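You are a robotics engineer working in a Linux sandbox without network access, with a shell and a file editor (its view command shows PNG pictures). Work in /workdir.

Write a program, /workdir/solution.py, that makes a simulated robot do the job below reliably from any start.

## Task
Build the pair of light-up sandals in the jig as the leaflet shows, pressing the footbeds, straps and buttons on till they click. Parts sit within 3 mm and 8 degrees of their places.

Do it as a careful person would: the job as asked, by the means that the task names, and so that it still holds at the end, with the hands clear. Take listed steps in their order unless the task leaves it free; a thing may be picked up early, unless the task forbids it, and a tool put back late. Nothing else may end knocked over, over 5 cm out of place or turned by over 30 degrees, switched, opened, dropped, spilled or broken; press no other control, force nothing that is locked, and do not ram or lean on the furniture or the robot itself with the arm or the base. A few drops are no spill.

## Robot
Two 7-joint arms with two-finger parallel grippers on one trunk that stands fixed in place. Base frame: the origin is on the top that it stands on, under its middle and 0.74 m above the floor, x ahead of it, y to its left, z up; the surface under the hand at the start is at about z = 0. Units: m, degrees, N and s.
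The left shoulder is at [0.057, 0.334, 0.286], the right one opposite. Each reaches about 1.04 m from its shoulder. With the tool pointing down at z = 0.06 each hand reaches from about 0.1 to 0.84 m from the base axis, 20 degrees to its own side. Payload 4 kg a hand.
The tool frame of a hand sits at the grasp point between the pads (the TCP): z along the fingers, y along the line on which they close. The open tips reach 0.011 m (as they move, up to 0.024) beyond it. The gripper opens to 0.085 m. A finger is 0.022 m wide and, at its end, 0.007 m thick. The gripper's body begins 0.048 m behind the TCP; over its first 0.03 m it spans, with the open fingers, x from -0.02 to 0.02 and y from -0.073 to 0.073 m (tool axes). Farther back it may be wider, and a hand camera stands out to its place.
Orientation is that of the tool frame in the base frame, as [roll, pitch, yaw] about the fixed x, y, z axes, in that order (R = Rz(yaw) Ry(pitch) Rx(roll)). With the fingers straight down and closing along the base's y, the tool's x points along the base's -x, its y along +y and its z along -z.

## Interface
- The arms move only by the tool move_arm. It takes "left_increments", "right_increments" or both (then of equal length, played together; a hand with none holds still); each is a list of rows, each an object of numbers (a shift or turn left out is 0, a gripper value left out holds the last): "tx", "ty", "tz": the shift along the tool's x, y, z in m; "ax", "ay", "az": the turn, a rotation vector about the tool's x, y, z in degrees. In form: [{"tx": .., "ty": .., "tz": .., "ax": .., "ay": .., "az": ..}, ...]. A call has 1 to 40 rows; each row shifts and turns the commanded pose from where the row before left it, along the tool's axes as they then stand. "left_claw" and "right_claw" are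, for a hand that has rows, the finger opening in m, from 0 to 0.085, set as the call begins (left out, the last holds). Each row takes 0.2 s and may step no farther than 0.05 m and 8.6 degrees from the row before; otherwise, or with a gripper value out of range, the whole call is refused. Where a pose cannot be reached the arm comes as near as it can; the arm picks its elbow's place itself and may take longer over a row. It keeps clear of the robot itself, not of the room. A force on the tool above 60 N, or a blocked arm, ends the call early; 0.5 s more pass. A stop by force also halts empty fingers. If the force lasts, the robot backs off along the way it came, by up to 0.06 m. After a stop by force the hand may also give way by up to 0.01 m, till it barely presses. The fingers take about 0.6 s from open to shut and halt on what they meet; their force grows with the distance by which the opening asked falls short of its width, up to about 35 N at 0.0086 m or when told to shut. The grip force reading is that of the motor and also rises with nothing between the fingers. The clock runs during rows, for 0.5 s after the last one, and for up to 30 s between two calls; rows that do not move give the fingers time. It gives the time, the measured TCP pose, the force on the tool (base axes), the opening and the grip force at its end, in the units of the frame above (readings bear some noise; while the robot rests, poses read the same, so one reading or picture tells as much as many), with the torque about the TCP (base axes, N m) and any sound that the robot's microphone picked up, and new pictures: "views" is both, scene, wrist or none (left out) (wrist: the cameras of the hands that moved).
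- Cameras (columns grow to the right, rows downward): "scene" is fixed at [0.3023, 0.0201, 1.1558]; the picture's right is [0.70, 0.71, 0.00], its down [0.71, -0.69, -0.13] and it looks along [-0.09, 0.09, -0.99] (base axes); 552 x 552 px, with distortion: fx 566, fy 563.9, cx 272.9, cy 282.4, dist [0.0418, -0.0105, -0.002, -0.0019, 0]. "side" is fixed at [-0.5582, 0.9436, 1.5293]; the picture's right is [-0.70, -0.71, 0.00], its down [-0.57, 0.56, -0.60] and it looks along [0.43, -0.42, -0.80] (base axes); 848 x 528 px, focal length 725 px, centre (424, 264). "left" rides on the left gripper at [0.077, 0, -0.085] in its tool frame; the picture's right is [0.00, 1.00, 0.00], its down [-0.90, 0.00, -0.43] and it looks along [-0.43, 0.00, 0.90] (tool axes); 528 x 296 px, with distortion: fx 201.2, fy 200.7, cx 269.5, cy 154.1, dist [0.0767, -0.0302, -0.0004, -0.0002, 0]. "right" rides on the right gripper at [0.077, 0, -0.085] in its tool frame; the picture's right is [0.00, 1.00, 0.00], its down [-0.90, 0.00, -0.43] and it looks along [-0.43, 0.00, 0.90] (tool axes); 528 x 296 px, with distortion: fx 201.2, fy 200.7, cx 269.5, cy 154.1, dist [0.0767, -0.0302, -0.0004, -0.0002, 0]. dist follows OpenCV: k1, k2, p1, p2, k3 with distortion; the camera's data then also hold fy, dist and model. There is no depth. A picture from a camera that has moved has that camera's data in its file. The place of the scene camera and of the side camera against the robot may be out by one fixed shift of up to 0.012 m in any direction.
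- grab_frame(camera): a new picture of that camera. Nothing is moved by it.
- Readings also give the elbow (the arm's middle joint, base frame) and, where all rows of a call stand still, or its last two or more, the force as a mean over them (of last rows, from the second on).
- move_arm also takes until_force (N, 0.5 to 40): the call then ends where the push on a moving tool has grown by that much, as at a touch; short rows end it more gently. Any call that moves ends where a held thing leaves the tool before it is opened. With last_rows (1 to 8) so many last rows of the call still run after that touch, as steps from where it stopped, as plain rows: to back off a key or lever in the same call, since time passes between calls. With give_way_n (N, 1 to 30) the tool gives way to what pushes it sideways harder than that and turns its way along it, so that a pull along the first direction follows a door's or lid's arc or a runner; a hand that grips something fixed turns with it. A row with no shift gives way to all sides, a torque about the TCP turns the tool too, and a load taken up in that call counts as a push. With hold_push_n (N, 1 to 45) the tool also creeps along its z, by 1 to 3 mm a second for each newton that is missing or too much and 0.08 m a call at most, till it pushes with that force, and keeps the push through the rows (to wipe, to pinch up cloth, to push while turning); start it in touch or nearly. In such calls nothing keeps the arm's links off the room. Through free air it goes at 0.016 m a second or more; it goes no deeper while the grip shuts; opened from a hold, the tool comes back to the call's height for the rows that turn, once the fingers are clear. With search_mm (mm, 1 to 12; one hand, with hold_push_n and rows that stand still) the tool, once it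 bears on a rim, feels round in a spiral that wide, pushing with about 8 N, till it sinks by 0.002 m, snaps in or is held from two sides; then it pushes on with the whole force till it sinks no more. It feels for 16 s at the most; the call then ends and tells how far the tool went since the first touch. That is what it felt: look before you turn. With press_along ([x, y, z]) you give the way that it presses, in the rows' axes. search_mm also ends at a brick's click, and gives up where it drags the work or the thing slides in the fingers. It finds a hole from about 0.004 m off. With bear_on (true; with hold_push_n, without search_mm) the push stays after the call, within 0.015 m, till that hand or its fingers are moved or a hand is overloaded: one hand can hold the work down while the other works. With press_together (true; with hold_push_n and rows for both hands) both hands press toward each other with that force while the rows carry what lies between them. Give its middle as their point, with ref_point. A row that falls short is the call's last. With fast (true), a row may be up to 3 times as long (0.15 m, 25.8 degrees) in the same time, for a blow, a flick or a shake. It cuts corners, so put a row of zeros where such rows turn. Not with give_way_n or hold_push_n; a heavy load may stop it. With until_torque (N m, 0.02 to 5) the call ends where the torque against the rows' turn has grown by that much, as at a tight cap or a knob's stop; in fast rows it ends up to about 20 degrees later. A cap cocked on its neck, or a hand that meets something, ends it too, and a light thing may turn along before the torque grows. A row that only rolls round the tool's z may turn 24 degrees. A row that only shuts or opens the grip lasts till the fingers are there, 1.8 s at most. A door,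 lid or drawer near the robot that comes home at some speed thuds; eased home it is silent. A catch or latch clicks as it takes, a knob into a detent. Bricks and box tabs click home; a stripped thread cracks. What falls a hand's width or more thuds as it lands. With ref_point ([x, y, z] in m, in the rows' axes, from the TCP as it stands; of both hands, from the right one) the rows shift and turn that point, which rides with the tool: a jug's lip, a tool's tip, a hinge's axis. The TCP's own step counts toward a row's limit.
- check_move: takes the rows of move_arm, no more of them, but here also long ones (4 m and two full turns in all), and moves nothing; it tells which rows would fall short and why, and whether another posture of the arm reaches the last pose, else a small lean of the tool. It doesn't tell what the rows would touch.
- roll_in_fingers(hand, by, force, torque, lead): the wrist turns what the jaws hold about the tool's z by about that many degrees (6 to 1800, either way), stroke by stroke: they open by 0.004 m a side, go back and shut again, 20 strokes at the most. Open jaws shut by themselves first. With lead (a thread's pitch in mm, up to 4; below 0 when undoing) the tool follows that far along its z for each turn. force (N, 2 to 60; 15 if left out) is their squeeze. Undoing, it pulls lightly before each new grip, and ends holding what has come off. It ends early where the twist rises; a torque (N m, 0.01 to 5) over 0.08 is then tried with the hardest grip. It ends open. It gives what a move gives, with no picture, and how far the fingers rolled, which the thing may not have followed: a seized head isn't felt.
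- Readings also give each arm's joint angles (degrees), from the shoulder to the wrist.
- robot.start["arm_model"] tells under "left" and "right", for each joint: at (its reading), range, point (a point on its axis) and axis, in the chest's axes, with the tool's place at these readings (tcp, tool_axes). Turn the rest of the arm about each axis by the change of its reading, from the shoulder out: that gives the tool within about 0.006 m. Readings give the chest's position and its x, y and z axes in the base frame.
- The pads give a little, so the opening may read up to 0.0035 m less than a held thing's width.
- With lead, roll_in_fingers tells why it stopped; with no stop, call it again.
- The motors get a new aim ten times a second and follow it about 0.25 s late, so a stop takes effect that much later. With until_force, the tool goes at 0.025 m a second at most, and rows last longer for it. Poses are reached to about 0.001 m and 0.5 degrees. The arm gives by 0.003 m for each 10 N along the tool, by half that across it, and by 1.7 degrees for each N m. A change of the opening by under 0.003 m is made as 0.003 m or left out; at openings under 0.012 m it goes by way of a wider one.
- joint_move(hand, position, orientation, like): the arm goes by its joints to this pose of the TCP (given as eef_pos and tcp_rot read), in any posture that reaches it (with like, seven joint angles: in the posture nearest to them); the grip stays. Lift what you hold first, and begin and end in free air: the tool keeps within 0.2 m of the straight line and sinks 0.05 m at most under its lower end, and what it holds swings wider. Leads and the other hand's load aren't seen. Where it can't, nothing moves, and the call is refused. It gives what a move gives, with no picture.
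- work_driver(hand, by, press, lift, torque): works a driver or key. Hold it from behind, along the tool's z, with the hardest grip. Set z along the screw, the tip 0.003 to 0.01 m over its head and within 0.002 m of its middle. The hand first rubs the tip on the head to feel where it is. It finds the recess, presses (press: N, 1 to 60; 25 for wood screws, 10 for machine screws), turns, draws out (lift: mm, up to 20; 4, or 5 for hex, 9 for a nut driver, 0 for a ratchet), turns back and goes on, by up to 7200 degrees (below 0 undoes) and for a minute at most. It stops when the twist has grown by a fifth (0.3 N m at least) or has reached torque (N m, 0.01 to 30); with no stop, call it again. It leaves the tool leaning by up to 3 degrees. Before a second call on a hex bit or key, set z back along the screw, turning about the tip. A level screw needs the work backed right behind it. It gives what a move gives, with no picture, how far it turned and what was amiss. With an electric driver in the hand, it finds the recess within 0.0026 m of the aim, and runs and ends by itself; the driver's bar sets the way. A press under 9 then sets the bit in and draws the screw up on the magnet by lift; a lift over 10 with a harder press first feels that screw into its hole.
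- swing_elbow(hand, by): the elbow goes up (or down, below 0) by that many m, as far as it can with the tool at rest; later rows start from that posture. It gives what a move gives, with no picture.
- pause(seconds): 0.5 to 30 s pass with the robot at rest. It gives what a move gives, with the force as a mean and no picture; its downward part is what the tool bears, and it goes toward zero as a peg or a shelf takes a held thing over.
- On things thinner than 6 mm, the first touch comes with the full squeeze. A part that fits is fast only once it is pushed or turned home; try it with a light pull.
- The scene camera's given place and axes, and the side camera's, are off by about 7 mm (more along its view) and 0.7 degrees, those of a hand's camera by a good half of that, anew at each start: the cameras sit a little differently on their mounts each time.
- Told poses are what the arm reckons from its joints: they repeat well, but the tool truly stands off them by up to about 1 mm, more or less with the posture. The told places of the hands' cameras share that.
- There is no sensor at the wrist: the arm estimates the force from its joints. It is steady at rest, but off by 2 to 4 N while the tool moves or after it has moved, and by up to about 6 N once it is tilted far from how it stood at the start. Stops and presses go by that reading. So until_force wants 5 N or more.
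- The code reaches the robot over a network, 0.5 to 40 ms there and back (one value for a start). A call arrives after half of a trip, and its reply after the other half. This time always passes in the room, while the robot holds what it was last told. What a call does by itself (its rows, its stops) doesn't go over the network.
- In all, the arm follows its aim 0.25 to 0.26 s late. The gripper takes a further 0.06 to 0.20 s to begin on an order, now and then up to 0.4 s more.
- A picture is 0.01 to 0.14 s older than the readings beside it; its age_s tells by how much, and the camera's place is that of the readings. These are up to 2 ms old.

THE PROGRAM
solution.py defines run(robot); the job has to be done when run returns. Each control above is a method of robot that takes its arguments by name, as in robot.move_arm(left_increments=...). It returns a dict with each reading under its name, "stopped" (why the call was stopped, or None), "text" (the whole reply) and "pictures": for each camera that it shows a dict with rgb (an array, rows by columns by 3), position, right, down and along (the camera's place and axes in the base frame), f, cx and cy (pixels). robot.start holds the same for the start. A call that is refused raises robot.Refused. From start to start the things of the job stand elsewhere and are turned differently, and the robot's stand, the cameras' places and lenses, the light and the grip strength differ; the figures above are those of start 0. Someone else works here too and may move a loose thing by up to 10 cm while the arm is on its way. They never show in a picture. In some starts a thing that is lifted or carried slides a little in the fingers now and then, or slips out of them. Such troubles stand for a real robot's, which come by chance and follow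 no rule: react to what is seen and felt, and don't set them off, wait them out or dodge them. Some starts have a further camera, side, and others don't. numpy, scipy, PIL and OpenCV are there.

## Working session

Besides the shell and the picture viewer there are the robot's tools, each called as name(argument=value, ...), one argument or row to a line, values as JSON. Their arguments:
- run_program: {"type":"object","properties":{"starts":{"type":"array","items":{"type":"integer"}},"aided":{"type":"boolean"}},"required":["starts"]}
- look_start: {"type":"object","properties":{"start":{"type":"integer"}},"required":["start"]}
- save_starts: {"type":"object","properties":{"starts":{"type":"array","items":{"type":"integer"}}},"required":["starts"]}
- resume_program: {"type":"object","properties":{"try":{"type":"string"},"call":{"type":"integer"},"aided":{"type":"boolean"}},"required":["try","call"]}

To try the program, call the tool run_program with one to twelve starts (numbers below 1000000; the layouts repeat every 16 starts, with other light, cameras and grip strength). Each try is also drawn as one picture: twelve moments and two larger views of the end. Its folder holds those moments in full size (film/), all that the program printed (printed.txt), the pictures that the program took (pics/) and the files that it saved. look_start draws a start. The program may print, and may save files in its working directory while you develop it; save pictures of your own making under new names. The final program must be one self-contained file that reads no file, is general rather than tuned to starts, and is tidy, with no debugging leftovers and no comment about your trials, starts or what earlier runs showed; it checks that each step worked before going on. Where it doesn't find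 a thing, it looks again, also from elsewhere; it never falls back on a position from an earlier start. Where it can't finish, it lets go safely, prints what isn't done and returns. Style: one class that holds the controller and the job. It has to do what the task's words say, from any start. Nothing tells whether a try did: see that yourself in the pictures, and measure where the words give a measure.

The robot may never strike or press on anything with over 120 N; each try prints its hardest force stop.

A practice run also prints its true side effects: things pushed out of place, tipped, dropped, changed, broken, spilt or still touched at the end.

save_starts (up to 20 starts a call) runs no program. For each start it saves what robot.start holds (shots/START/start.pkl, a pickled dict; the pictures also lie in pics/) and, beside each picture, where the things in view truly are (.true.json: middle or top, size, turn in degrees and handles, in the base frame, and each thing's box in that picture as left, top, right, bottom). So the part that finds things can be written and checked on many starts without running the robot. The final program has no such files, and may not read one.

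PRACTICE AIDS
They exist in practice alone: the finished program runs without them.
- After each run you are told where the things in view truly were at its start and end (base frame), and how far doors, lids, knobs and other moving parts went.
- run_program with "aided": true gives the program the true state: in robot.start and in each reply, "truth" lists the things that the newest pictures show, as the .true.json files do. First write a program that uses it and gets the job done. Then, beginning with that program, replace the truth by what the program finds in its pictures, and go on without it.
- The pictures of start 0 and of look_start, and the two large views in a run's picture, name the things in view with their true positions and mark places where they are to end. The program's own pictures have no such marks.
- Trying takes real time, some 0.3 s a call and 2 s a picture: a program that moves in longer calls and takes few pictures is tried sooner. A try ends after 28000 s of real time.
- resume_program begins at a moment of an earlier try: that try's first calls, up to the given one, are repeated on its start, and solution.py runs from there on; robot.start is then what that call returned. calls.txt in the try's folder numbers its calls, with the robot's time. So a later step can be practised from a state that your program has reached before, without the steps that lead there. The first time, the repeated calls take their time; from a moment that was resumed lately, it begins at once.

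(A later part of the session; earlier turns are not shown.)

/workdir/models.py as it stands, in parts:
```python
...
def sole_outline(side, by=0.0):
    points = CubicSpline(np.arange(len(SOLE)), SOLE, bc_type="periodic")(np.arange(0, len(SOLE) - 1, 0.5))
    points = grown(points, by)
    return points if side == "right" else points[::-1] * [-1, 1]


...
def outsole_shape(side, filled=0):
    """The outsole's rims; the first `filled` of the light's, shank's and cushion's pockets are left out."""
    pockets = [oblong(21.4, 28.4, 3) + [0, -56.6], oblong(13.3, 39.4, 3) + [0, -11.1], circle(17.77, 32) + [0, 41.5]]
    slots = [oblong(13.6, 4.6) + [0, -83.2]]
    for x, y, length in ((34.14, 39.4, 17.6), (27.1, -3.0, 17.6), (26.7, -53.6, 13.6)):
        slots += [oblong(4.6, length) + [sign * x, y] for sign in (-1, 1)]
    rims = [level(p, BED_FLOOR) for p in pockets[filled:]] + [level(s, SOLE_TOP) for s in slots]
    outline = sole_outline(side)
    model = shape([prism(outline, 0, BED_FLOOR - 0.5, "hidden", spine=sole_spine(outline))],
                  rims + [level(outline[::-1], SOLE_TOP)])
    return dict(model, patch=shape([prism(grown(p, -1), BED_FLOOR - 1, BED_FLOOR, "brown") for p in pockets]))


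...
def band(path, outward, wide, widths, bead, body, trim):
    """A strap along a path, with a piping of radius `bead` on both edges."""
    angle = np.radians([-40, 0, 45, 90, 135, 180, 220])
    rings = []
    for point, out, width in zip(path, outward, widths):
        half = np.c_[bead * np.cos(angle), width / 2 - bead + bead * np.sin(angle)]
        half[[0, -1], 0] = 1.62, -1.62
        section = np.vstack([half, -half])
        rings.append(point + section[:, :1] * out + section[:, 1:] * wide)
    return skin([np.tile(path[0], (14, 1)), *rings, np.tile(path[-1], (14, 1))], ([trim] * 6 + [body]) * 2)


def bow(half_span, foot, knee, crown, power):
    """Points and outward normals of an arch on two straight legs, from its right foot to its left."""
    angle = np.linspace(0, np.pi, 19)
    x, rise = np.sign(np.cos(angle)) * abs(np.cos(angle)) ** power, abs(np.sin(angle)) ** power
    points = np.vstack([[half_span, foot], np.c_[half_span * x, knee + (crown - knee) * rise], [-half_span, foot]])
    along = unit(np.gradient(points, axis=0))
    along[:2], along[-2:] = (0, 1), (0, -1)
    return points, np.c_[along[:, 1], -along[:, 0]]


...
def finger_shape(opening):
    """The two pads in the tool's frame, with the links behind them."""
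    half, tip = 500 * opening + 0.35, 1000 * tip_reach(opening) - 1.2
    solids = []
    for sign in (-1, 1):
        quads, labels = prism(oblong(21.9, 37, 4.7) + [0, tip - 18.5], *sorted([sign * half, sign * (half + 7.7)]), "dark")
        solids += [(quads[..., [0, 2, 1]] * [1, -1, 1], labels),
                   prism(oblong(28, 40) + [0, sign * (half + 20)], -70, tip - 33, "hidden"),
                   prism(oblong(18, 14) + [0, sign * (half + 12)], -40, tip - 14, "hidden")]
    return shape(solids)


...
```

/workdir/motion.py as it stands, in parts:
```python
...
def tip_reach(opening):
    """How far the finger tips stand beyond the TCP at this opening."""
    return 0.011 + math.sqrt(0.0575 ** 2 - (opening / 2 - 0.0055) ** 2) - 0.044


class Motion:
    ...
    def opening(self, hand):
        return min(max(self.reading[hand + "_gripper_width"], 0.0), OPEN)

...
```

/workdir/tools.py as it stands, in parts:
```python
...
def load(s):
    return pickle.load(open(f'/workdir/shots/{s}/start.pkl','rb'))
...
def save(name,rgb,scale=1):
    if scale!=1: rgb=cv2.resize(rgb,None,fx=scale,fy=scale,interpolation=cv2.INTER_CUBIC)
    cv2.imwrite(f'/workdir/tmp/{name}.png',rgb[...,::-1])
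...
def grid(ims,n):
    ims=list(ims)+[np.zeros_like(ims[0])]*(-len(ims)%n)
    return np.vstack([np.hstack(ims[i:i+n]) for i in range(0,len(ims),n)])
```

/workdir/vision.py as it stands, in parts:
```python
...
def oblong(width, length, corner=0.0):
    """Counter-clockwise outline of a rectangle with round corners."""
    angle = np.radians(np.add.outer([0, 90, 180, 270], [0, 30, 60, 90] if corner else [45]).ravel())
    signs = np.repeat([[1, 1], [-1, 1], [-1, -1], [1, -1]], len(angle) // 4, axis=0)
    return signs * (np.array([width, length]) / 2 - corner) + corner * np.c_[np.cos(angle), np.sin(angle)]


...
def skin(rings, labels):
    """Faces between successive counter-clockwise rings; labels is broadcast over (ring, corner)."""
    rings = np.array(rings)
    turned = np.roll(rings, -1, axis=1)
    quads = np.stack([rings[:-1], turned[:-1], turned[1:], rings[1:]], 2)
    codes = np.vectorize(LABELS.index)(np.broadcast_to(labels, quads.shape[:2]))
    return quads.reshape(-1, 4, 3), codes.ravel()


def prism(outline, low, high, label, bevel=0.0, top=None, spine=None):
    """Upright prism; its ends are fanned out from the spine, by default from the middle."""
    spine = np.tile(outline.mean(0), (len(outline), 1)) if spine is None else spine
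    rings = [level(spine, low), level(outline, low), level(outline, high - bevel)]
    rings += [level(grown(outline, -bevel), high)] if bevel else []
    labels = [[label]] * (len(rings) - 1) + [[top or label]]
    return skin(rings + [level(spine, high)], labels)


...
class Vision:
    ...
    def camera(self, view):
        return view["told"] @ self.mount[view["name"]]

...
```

View /workdir/tmp/a.png

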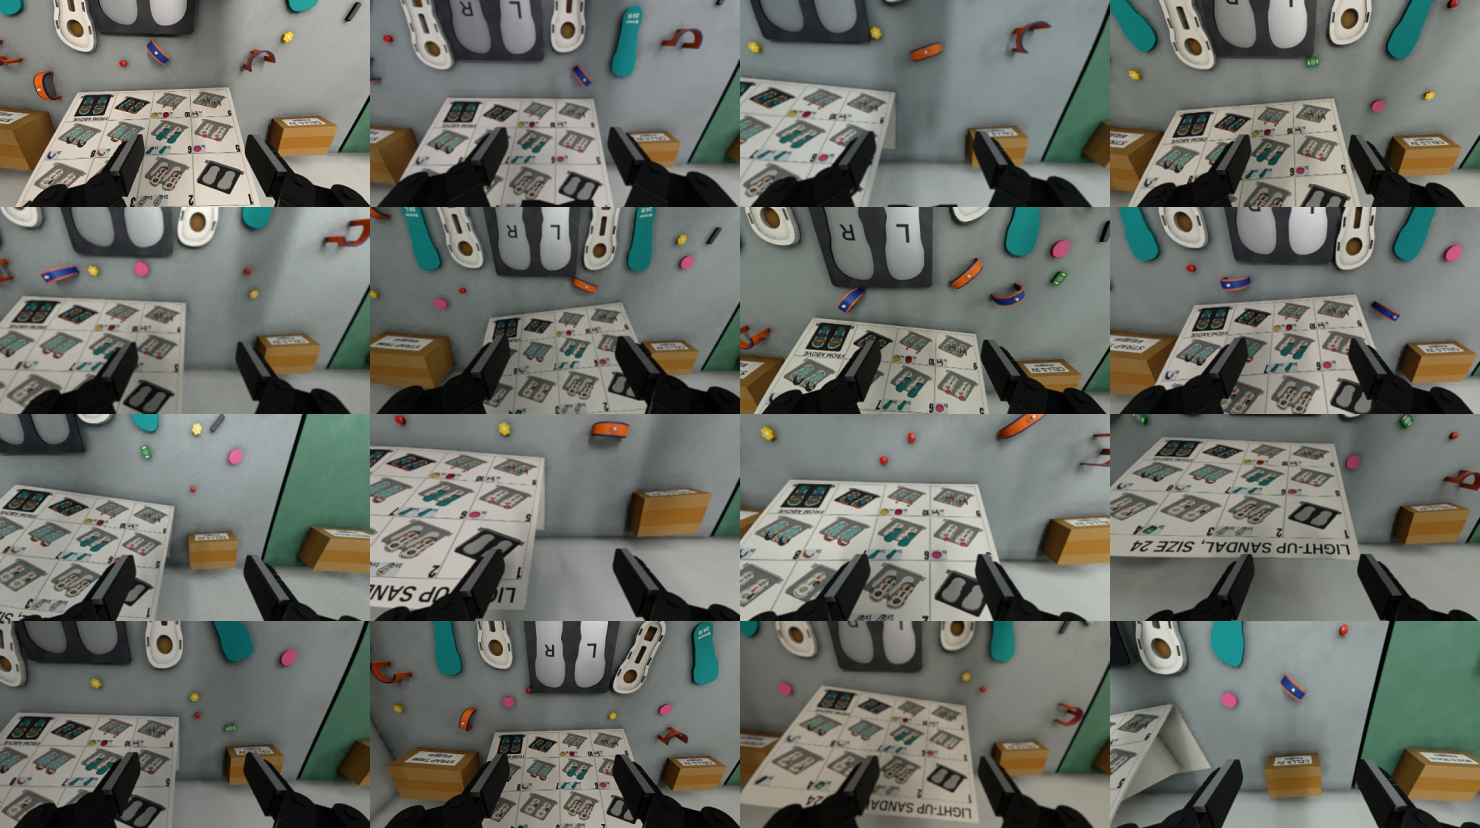

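```bash
mkdir -p /workdir/src && cd /workdir && cat > src/1_head.py <<'EOF'
"""Builds the pair of light-up sandals in the jig, in the order of the leaflet.

Poses are 4x4 matrices in metres; the parts' models are written in millimetres. The jig's and the
parts' frames have x to the wearer's right, y toward the toes and z up from their underside.
"""
import math

import cv2
import numpy as np
from scipy.interpolate import CubicSpline
from scipy.spatial.transform import Rotation

SIDES = ("left", "right")
X, Y, Z = np.eye(3)
OPEN = 0.085
STIFFNESS = 2500.0  # N/m along the tool
TRAVEL_FLOOR = 0.105  # above everything on the bench and in the jig
CAMERA = np.array([[0.0, -0.9028, -0.43, 0.0768], [1.0, 0.0, 0.0, 0.0], [0.0, -0.43, 0.9028, -0.0845], [0, 0, 0, 1]])

# Hue and half its range in degrees, least saturation.
PAINTS = {"red": (0, 9, 0.55), "orange": (19, 13, 0.6), "brown": (34, 12, 0.4), "yellow": (50, 10, 0.5),
          "green": (125, 22, 0.38), "teal": (178, 16, 0.45), "blue": (232, 26, 0.3), "pink": (337, 15, 0.3)}
LABELS = ["none", "dark", "light", "hidden", *PAINTS]
HIDDEN = LABELS.index("hidden")

SOLE = np.array([
    (3.0, -87.7), (15.2, -83.9), (25.2, -75.1), (30.5, -63.1), (31.3, -50.3), (31.0, -38.1), (30.6, -26.1),
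    (31.8, -12.6), (32.3, 0.2), (33.9, 12.1), (38.3, 25.8), (38.9, 39.0), (39.0, 51.2), (35.9, 63.3), (28.2, 73.7),
    (18.0, 81.0), (6.3, 85.6), (-6.0, 87.6), (-18.5, 87.4), (-29.9, 81.8), (-36.7, 70.2), (-39.1, 56.7), (-39.2, 44.2),
    (-39.0, 30.7), (-36.9, 20.0), (-32.9, 7.3), (-32.4, -8.0), (-29.8, -20.1), (-27.7, -30.7), (-30.8, -41.9),
    (-31.4, -54.1), (-29.7, -66.9), (-21.7, -79.1), (-9.8, -86.3), (3.0, -87.7)])
NEST_X = {"left": -53.36, "right": 53.36}
NEST_FLOOR, JIG_TOP, JIG_HALF = 10.6, 15.0, (113.0, 108.0)
SOLE_TOP, BED_FLOOR = 17.9, 14.0


# ---------------------------------------------------------------- geometry

def turn(axis, degrees):
    return Rotation.from_rotvec(np.multiply.outer(np.radians(degrees), axis)).as_matrix()


def frame(place=(0, 0, 0), rot=None, yaw=0.0):
    pose = np.eye(4)
    pose[:3, :3], pose[:3, 3] = turn(Z, yaw) if rot is None else rot, place
    return pose


def nudge(delta):
    return frame(delta[:3], Rotation.from_rotvec(delta[3:]).as_matrix())


def twist(pose):
    return np.r_[pose[:3, 3], Rotation.from_matrix(pose[:3, :3]).as_rotvec()]


def inv(pose):
    return np.linalg.inv(pose)


def raised(pose, by):
    return frame(by * Z) @ pose


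def carry(pose, points):
    return points @ pose[:3, :3].T + pose[:3, 3]


def heading(pose):
    return math.degrees(math.atan2(pose[1, 0], pose[0, 0]))


def down(yaw, lean=0.0):
    """Tool pointing down with its camera looking along yaw; leaning forward lifts the camera."""
    return turn(Z, yaw) @ np.diag([-1.0, 1.0, -1.0]) @ turn(Y, lean)


def wrap(degrees, period=360.0):
    return (degrees + period / 2) % period - period / 2


def length(v):
    return np.linalg.norm(v, axis=-1)


def unit(v):
    return v / np.maximum(length(v), 1e-12)[..., None]


def segment_distance(points, a, b):
    t = np.clip(((points - a) * np.subtract(b, a)).sum(-1) / (np.subtract(b, a) ** 2).sum(-1), 0, 1)
    return length(points - a - t[..., None] * np.subtract(b, a))


def tip_reach(opening):
    """How far the finger tips stand beyond the TCP at this opening."""
    return math.sqrt(0.0575 ** 2 - (opening / 2 - 0.0055) ** 2) - 0.0333


# ---------------------------------------------------------------- models

def circle(radius, count=24):
    angle = np.arange(count) * 2 * np.pi / count
    return np.c_[np.cos(angle), np.sin(angle)] * np.reshape(radius, (-1, 1))


def oblong(width, depth, corner=0.0):
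    """Counter-clockwise outline of a rectangle with round corners."""
    angle = np.radians(np.add.outer([0, 90, 180, 270], [0, 30, 60, 90] if corner else [45]).ravel())
    signs = np.repeat([[1, 1], [-1, 1], [-1, -1], [1, -1]], len(angle) // 4, axis=0)
    return signs * (np.array([width, depth]) / 2 - corner) + corner * np.c_[np.cos(angle), np.sin(angle)]


def grown(outline, by):
    sides = unit(np.roll(outline, -1, 0) - outline)
    along = unit(sides + np.roll(sides, 1, 0))
    return outline + by * np.c_[along[:, 1], -along[:, 0]] / (along * sides).sum(1, keepdims=True)


def level(outline, z):
    return np.c_[outline, np.full(len(outline), z)]


def skin(rings, labels):
    """Faces between successive counter-clockwise rings; labels is broadcast over (ring, corner)."""
    rings = np.array(rings)
    turned = np.roll(rings, -1, axis=1)
    quads = np.stack([rings[:-1], turned[:-1], turned[1:], rings[1:]], 2)
    codes = np.vectorize(LABELS.index)(np.broadcast_to(labels, quads.shape[:2]))
    return quads.reshape(-1, 4, 3), codes.ravel()


def prism(outline, low, high, label, bevel=0.0, spine=None):
    """Upright prism; its ends are fanned out from the spine, by default from the middle."""
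    spine = np.tile(outline.mean(0), (len(outline), 1)) if spine is None else spine
    rings = [level(spine, low), level(outline, low), level(outline, high - bevel)]
    rings += [level(grown(outline, -bevel), high)] if bevel else []
    return skin(rings + [level(spine, high)], label)


def shape(solids, rims=()):
    """A model: solids with labelled faces, and rims that have the darker side on their left."""
    quads, labels = (np.concatenate(column) for column in zip(*solids))
    keys = [tuple(corner) for corner in np.round(quads.reshape(-1, 3) * 1000).astype(int)]
    ends = [keys[i - i % 4 + (i + 1) % 4] for i in range(len(keys))]
    owner = {pair: i // 4 for i, pair in enumerate(zip(keys, ends))}
    twins = np.array([owner.get(pair, i // 4) for i, pair in enumerate(zip(ends, keys))]).reshape(-1, 4)
    lines = np.concatenate([np.stack([rim, np.roll(rim, -1, 0)], 1) for rim in rims] + [np.zeros((0, 2, 3))])
    edges = np.concatenate([np.stack([quads, np.roll(quads, -1, 1)], 2).reshape(-1, 2, 3), lines])
    dots = (edges[:, :1] + np.linspace(0, 1, 12)[:, None] * np.diff(edges, axis=1)).reshape(-1, 3)
    dots = dots[np.unique(np.round(dots / 2.5), axis=0, return_index=True)[1]]
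    return dict(quads=quads / 1000, labels=labels, twins=twins, rims=lines / 1000, dots=dots / 1000)


def sole_outline(side, by=0.0):
    points = CubicSpline(np.arange(len(SOLE)), SOLE, bc_type="periodic")(np.arange(0, len(SOLE) - 1, 0.5))
    points = grown(points, by)
    return points if side == "right" else points[::-1] * [-1, 1]


def sole_spine(outline):
    return np.c_[np.zeros(len(outline)), outline[:, 1].clip(-55, 50)]


def jig_shape():
    solids = []
    for side, x in NEST_X.items():
        rim = sole_outline(side, 0.64)
        rings = [level(grown(rim, 8), JIG_TOP), level(rim, JIG_TOP), level(rim, NEST_FLOOR),
                 level(sole_spine(rim), NEST_FLOOR)]
        solids.append(skin(np.array(rings) + [x, 0, 0], [["dark"], ["dark"], ["light"]]))
    plate = np.stack(np.meshgrid(np.linspace(-1, 1, 60), np.linspace(-1, 1, 60)), -1).reshape(-1, 2)
    plate = level(plate[abs(plate).max(1) > 0.9] * JIG_HALF, JIG_TOP)
    lugs = [level(circle(11) + [x, -95], 10) for x in (-124, 124)]
    return dict(shape(solids), dots=np.vstack([plate, *lugs]) / 1000)


def outsole_shape(side, filled=0):
    """The outsole's rims; the first `filled` of the light's, shank's and cushion's pockets are left out."""
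    pockets = [oblong(21.4, 28.4, 3) + [0, -56.6], oblong(13.3, 39.4, 3) + [0, -11.1], circle(17.77, 32) + [0, 41.5]]
    slots = [oblong(13.6, 4.6) + [0, -83.2]]
    for x, y, span in ((34.14, 39.4, 17.6), (27.1, -3.0, 17.6), (26.7, -53.6, 13.6)):
        slots += [oblong(4.6, span) + [sign * x, y] for sign in (-1, 1)]
    rims = [level(pocket, BED_FLOOR) for pocket in pockets[filled:]] + [level(slot, SOLE_TOP) for slot in slots]
    outline = sole_outline(side)
    model = shape([prism(outline, 0, BED_FLOOR - 0.5, "hidden", spine=sole_spine(outline))],
                  rims + [level(outline[::-1], SOLE_TOP)])
    return dict(model, patch=shape([prism(grown(p, -1), BED_FLOOR - 1, BED_FLOOR, "brown") for p in pockets]))


def footbed_shape(side):
    outline = sole_outline(side, -9.45)
    return shape([prism(outline, 0, 9.65, "teal", 0.8, sole_spine(outline))])


def bow(half_span, foot, knee, crown, power):
    """Points and outward normals of an arch on two straight legs, from its right foot to its left."""
    angle = np.linspace(0, np.pi, 19)
    x, rise = np.sign(np.cos(angle)) * abs(np.cos(angle)) ** power, abs(np.sin(angle)) ** power
    points = np.vstack([[half_span, foot], np.c_[half_span * x, knee + (crown - knee) * rise], [-half_span, foot]])
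    along = unit(np.gradient(points, axis=0))
    along[:2], along[-2:] = (0, 1), (0, -1)
    return points, np.c_[along[:, 1], -along[:, 0]]


def band(path, outward, wide, widths, bead, body, trim):
    """A strap along a path, with a piping of radius `bead` on both edges."""
    angle = np.radians([-40, 0, 45, 90, 135, 180, 220])
    rings = []
    for point, out, width in zip(path, outward, widths):
        half = np.c_[bead * np.cos(angle), width / 2 - bead + bead * np.sin(angle)]
        half[[0, -1], 0] = 1.62, -1.62
        section = np.vstack([half, -half])
        rings.append(point + section[:, :1] * out + section[:, 1:] * wide)
    return skin([np.tile(path[0], (14, 1)), *rings, np.tile(path[-1], (14, 1))], ([trim] * 6 + [body]) * 2)


def arch_shape(half_span, crown, boss, stud, body, trim):
    points, outward = bow(half_span, 10.2, 17.2, crown, 0.85)
    widths = 19.2 + 4.7 * (points[:, 1] - 10.2) / (crown - 10.2)
    return shape([band(np.insert(points, 1, 0, 1), np.insert(outward, 1, 0, 1), Y, widths, 1.9, body, trim),
                  prism(circle(7.5, 16), crown, boss, body), prism(circle(3.05, 16), boss, stud, "light", 1.0),
                  *(prism(oblong(3.2, 15.9) + [x, 0], 0, 10.2, body) for x in (-half_span, half_span))])


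def heel_shape():
    points, outward = bow(26.72, -18.8, -10.1, 17.0, 1.0)
    legs = [oblong(3.2, 12.1) + [x, 12.75] for x in (-26.72, 26.72)] + [oblong(12.1, 3.2) + [0, -17]]
    return shape([band(level(-points, 37.6), level(outward, 0), Z, np.full(len(points), 20.2), 1.1, "orange", "blue"),
                  *(prism(leg, 0, 29.5, "orange") for leg in legs)])


def flower_shape():
    angle = np.radians(wrap(np.arange(48) * 7.5, 60))
    petals = circle(6.35 * np.cos(angle) + np.sqrt(4.66 ** 2 - (6.35 * np.sin(angle)) ** 2), 48)
    return shape([prism(petals, 5.3, 9.5, "yellow"), prism(circle(7.5), 0, 5.3, "yellow"),
                  prism(circle(3.5), 9.5, 10, "light")])


def finger_shape(opening):
    """The two pads in the tool's frame, with the links behind them."""
    half, tip = 500 * opening + 0.35, 1000 * tip_reach(opening) - 0.9
    solids = []
    for sign in (-1, 1):
        inner, outer = sorted([sign * half, sign * (half + 7.7)])
        quads, labels = prism(oblong(21.9, 37, 4.7) + [0, tip - 18.5], inner, outer, "dark")
        solids += [(quads[..., [0, 2, 1]] * [1, -1, 1], labels),
                   prism(oblong(28, 40) + [0, sign * (half + 20)], -70, tip - 33, "hidden"),
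                   prism(oblong(18, 14) + [0, sign * (half + 12)], -40, tip - 14, "hidden")]
    return shape(solids)


EOF
python3 - <<'EOF'
import sys; sys.path.insert(0,'/workdir')
import pickle, tools, numpy as np
S=pickle.load(open('/workdir/runs/005_start0/shots.pkl','rb'))
ims=[S[i]['rgb'] for i in (0,2,8,9)]
tools.save('a',tools.grid(ims,2),1.5)
EOF
ls runs/005_start0/film | head -20
```

```text
00_0s.png
01_26s.png
02_61s.png
03_87s.png
04_112s.png
05_149s.png
06_200s.png
07_252s.png
08_323s.png
09_413s.png
10_520s.png
11_626s.png
```

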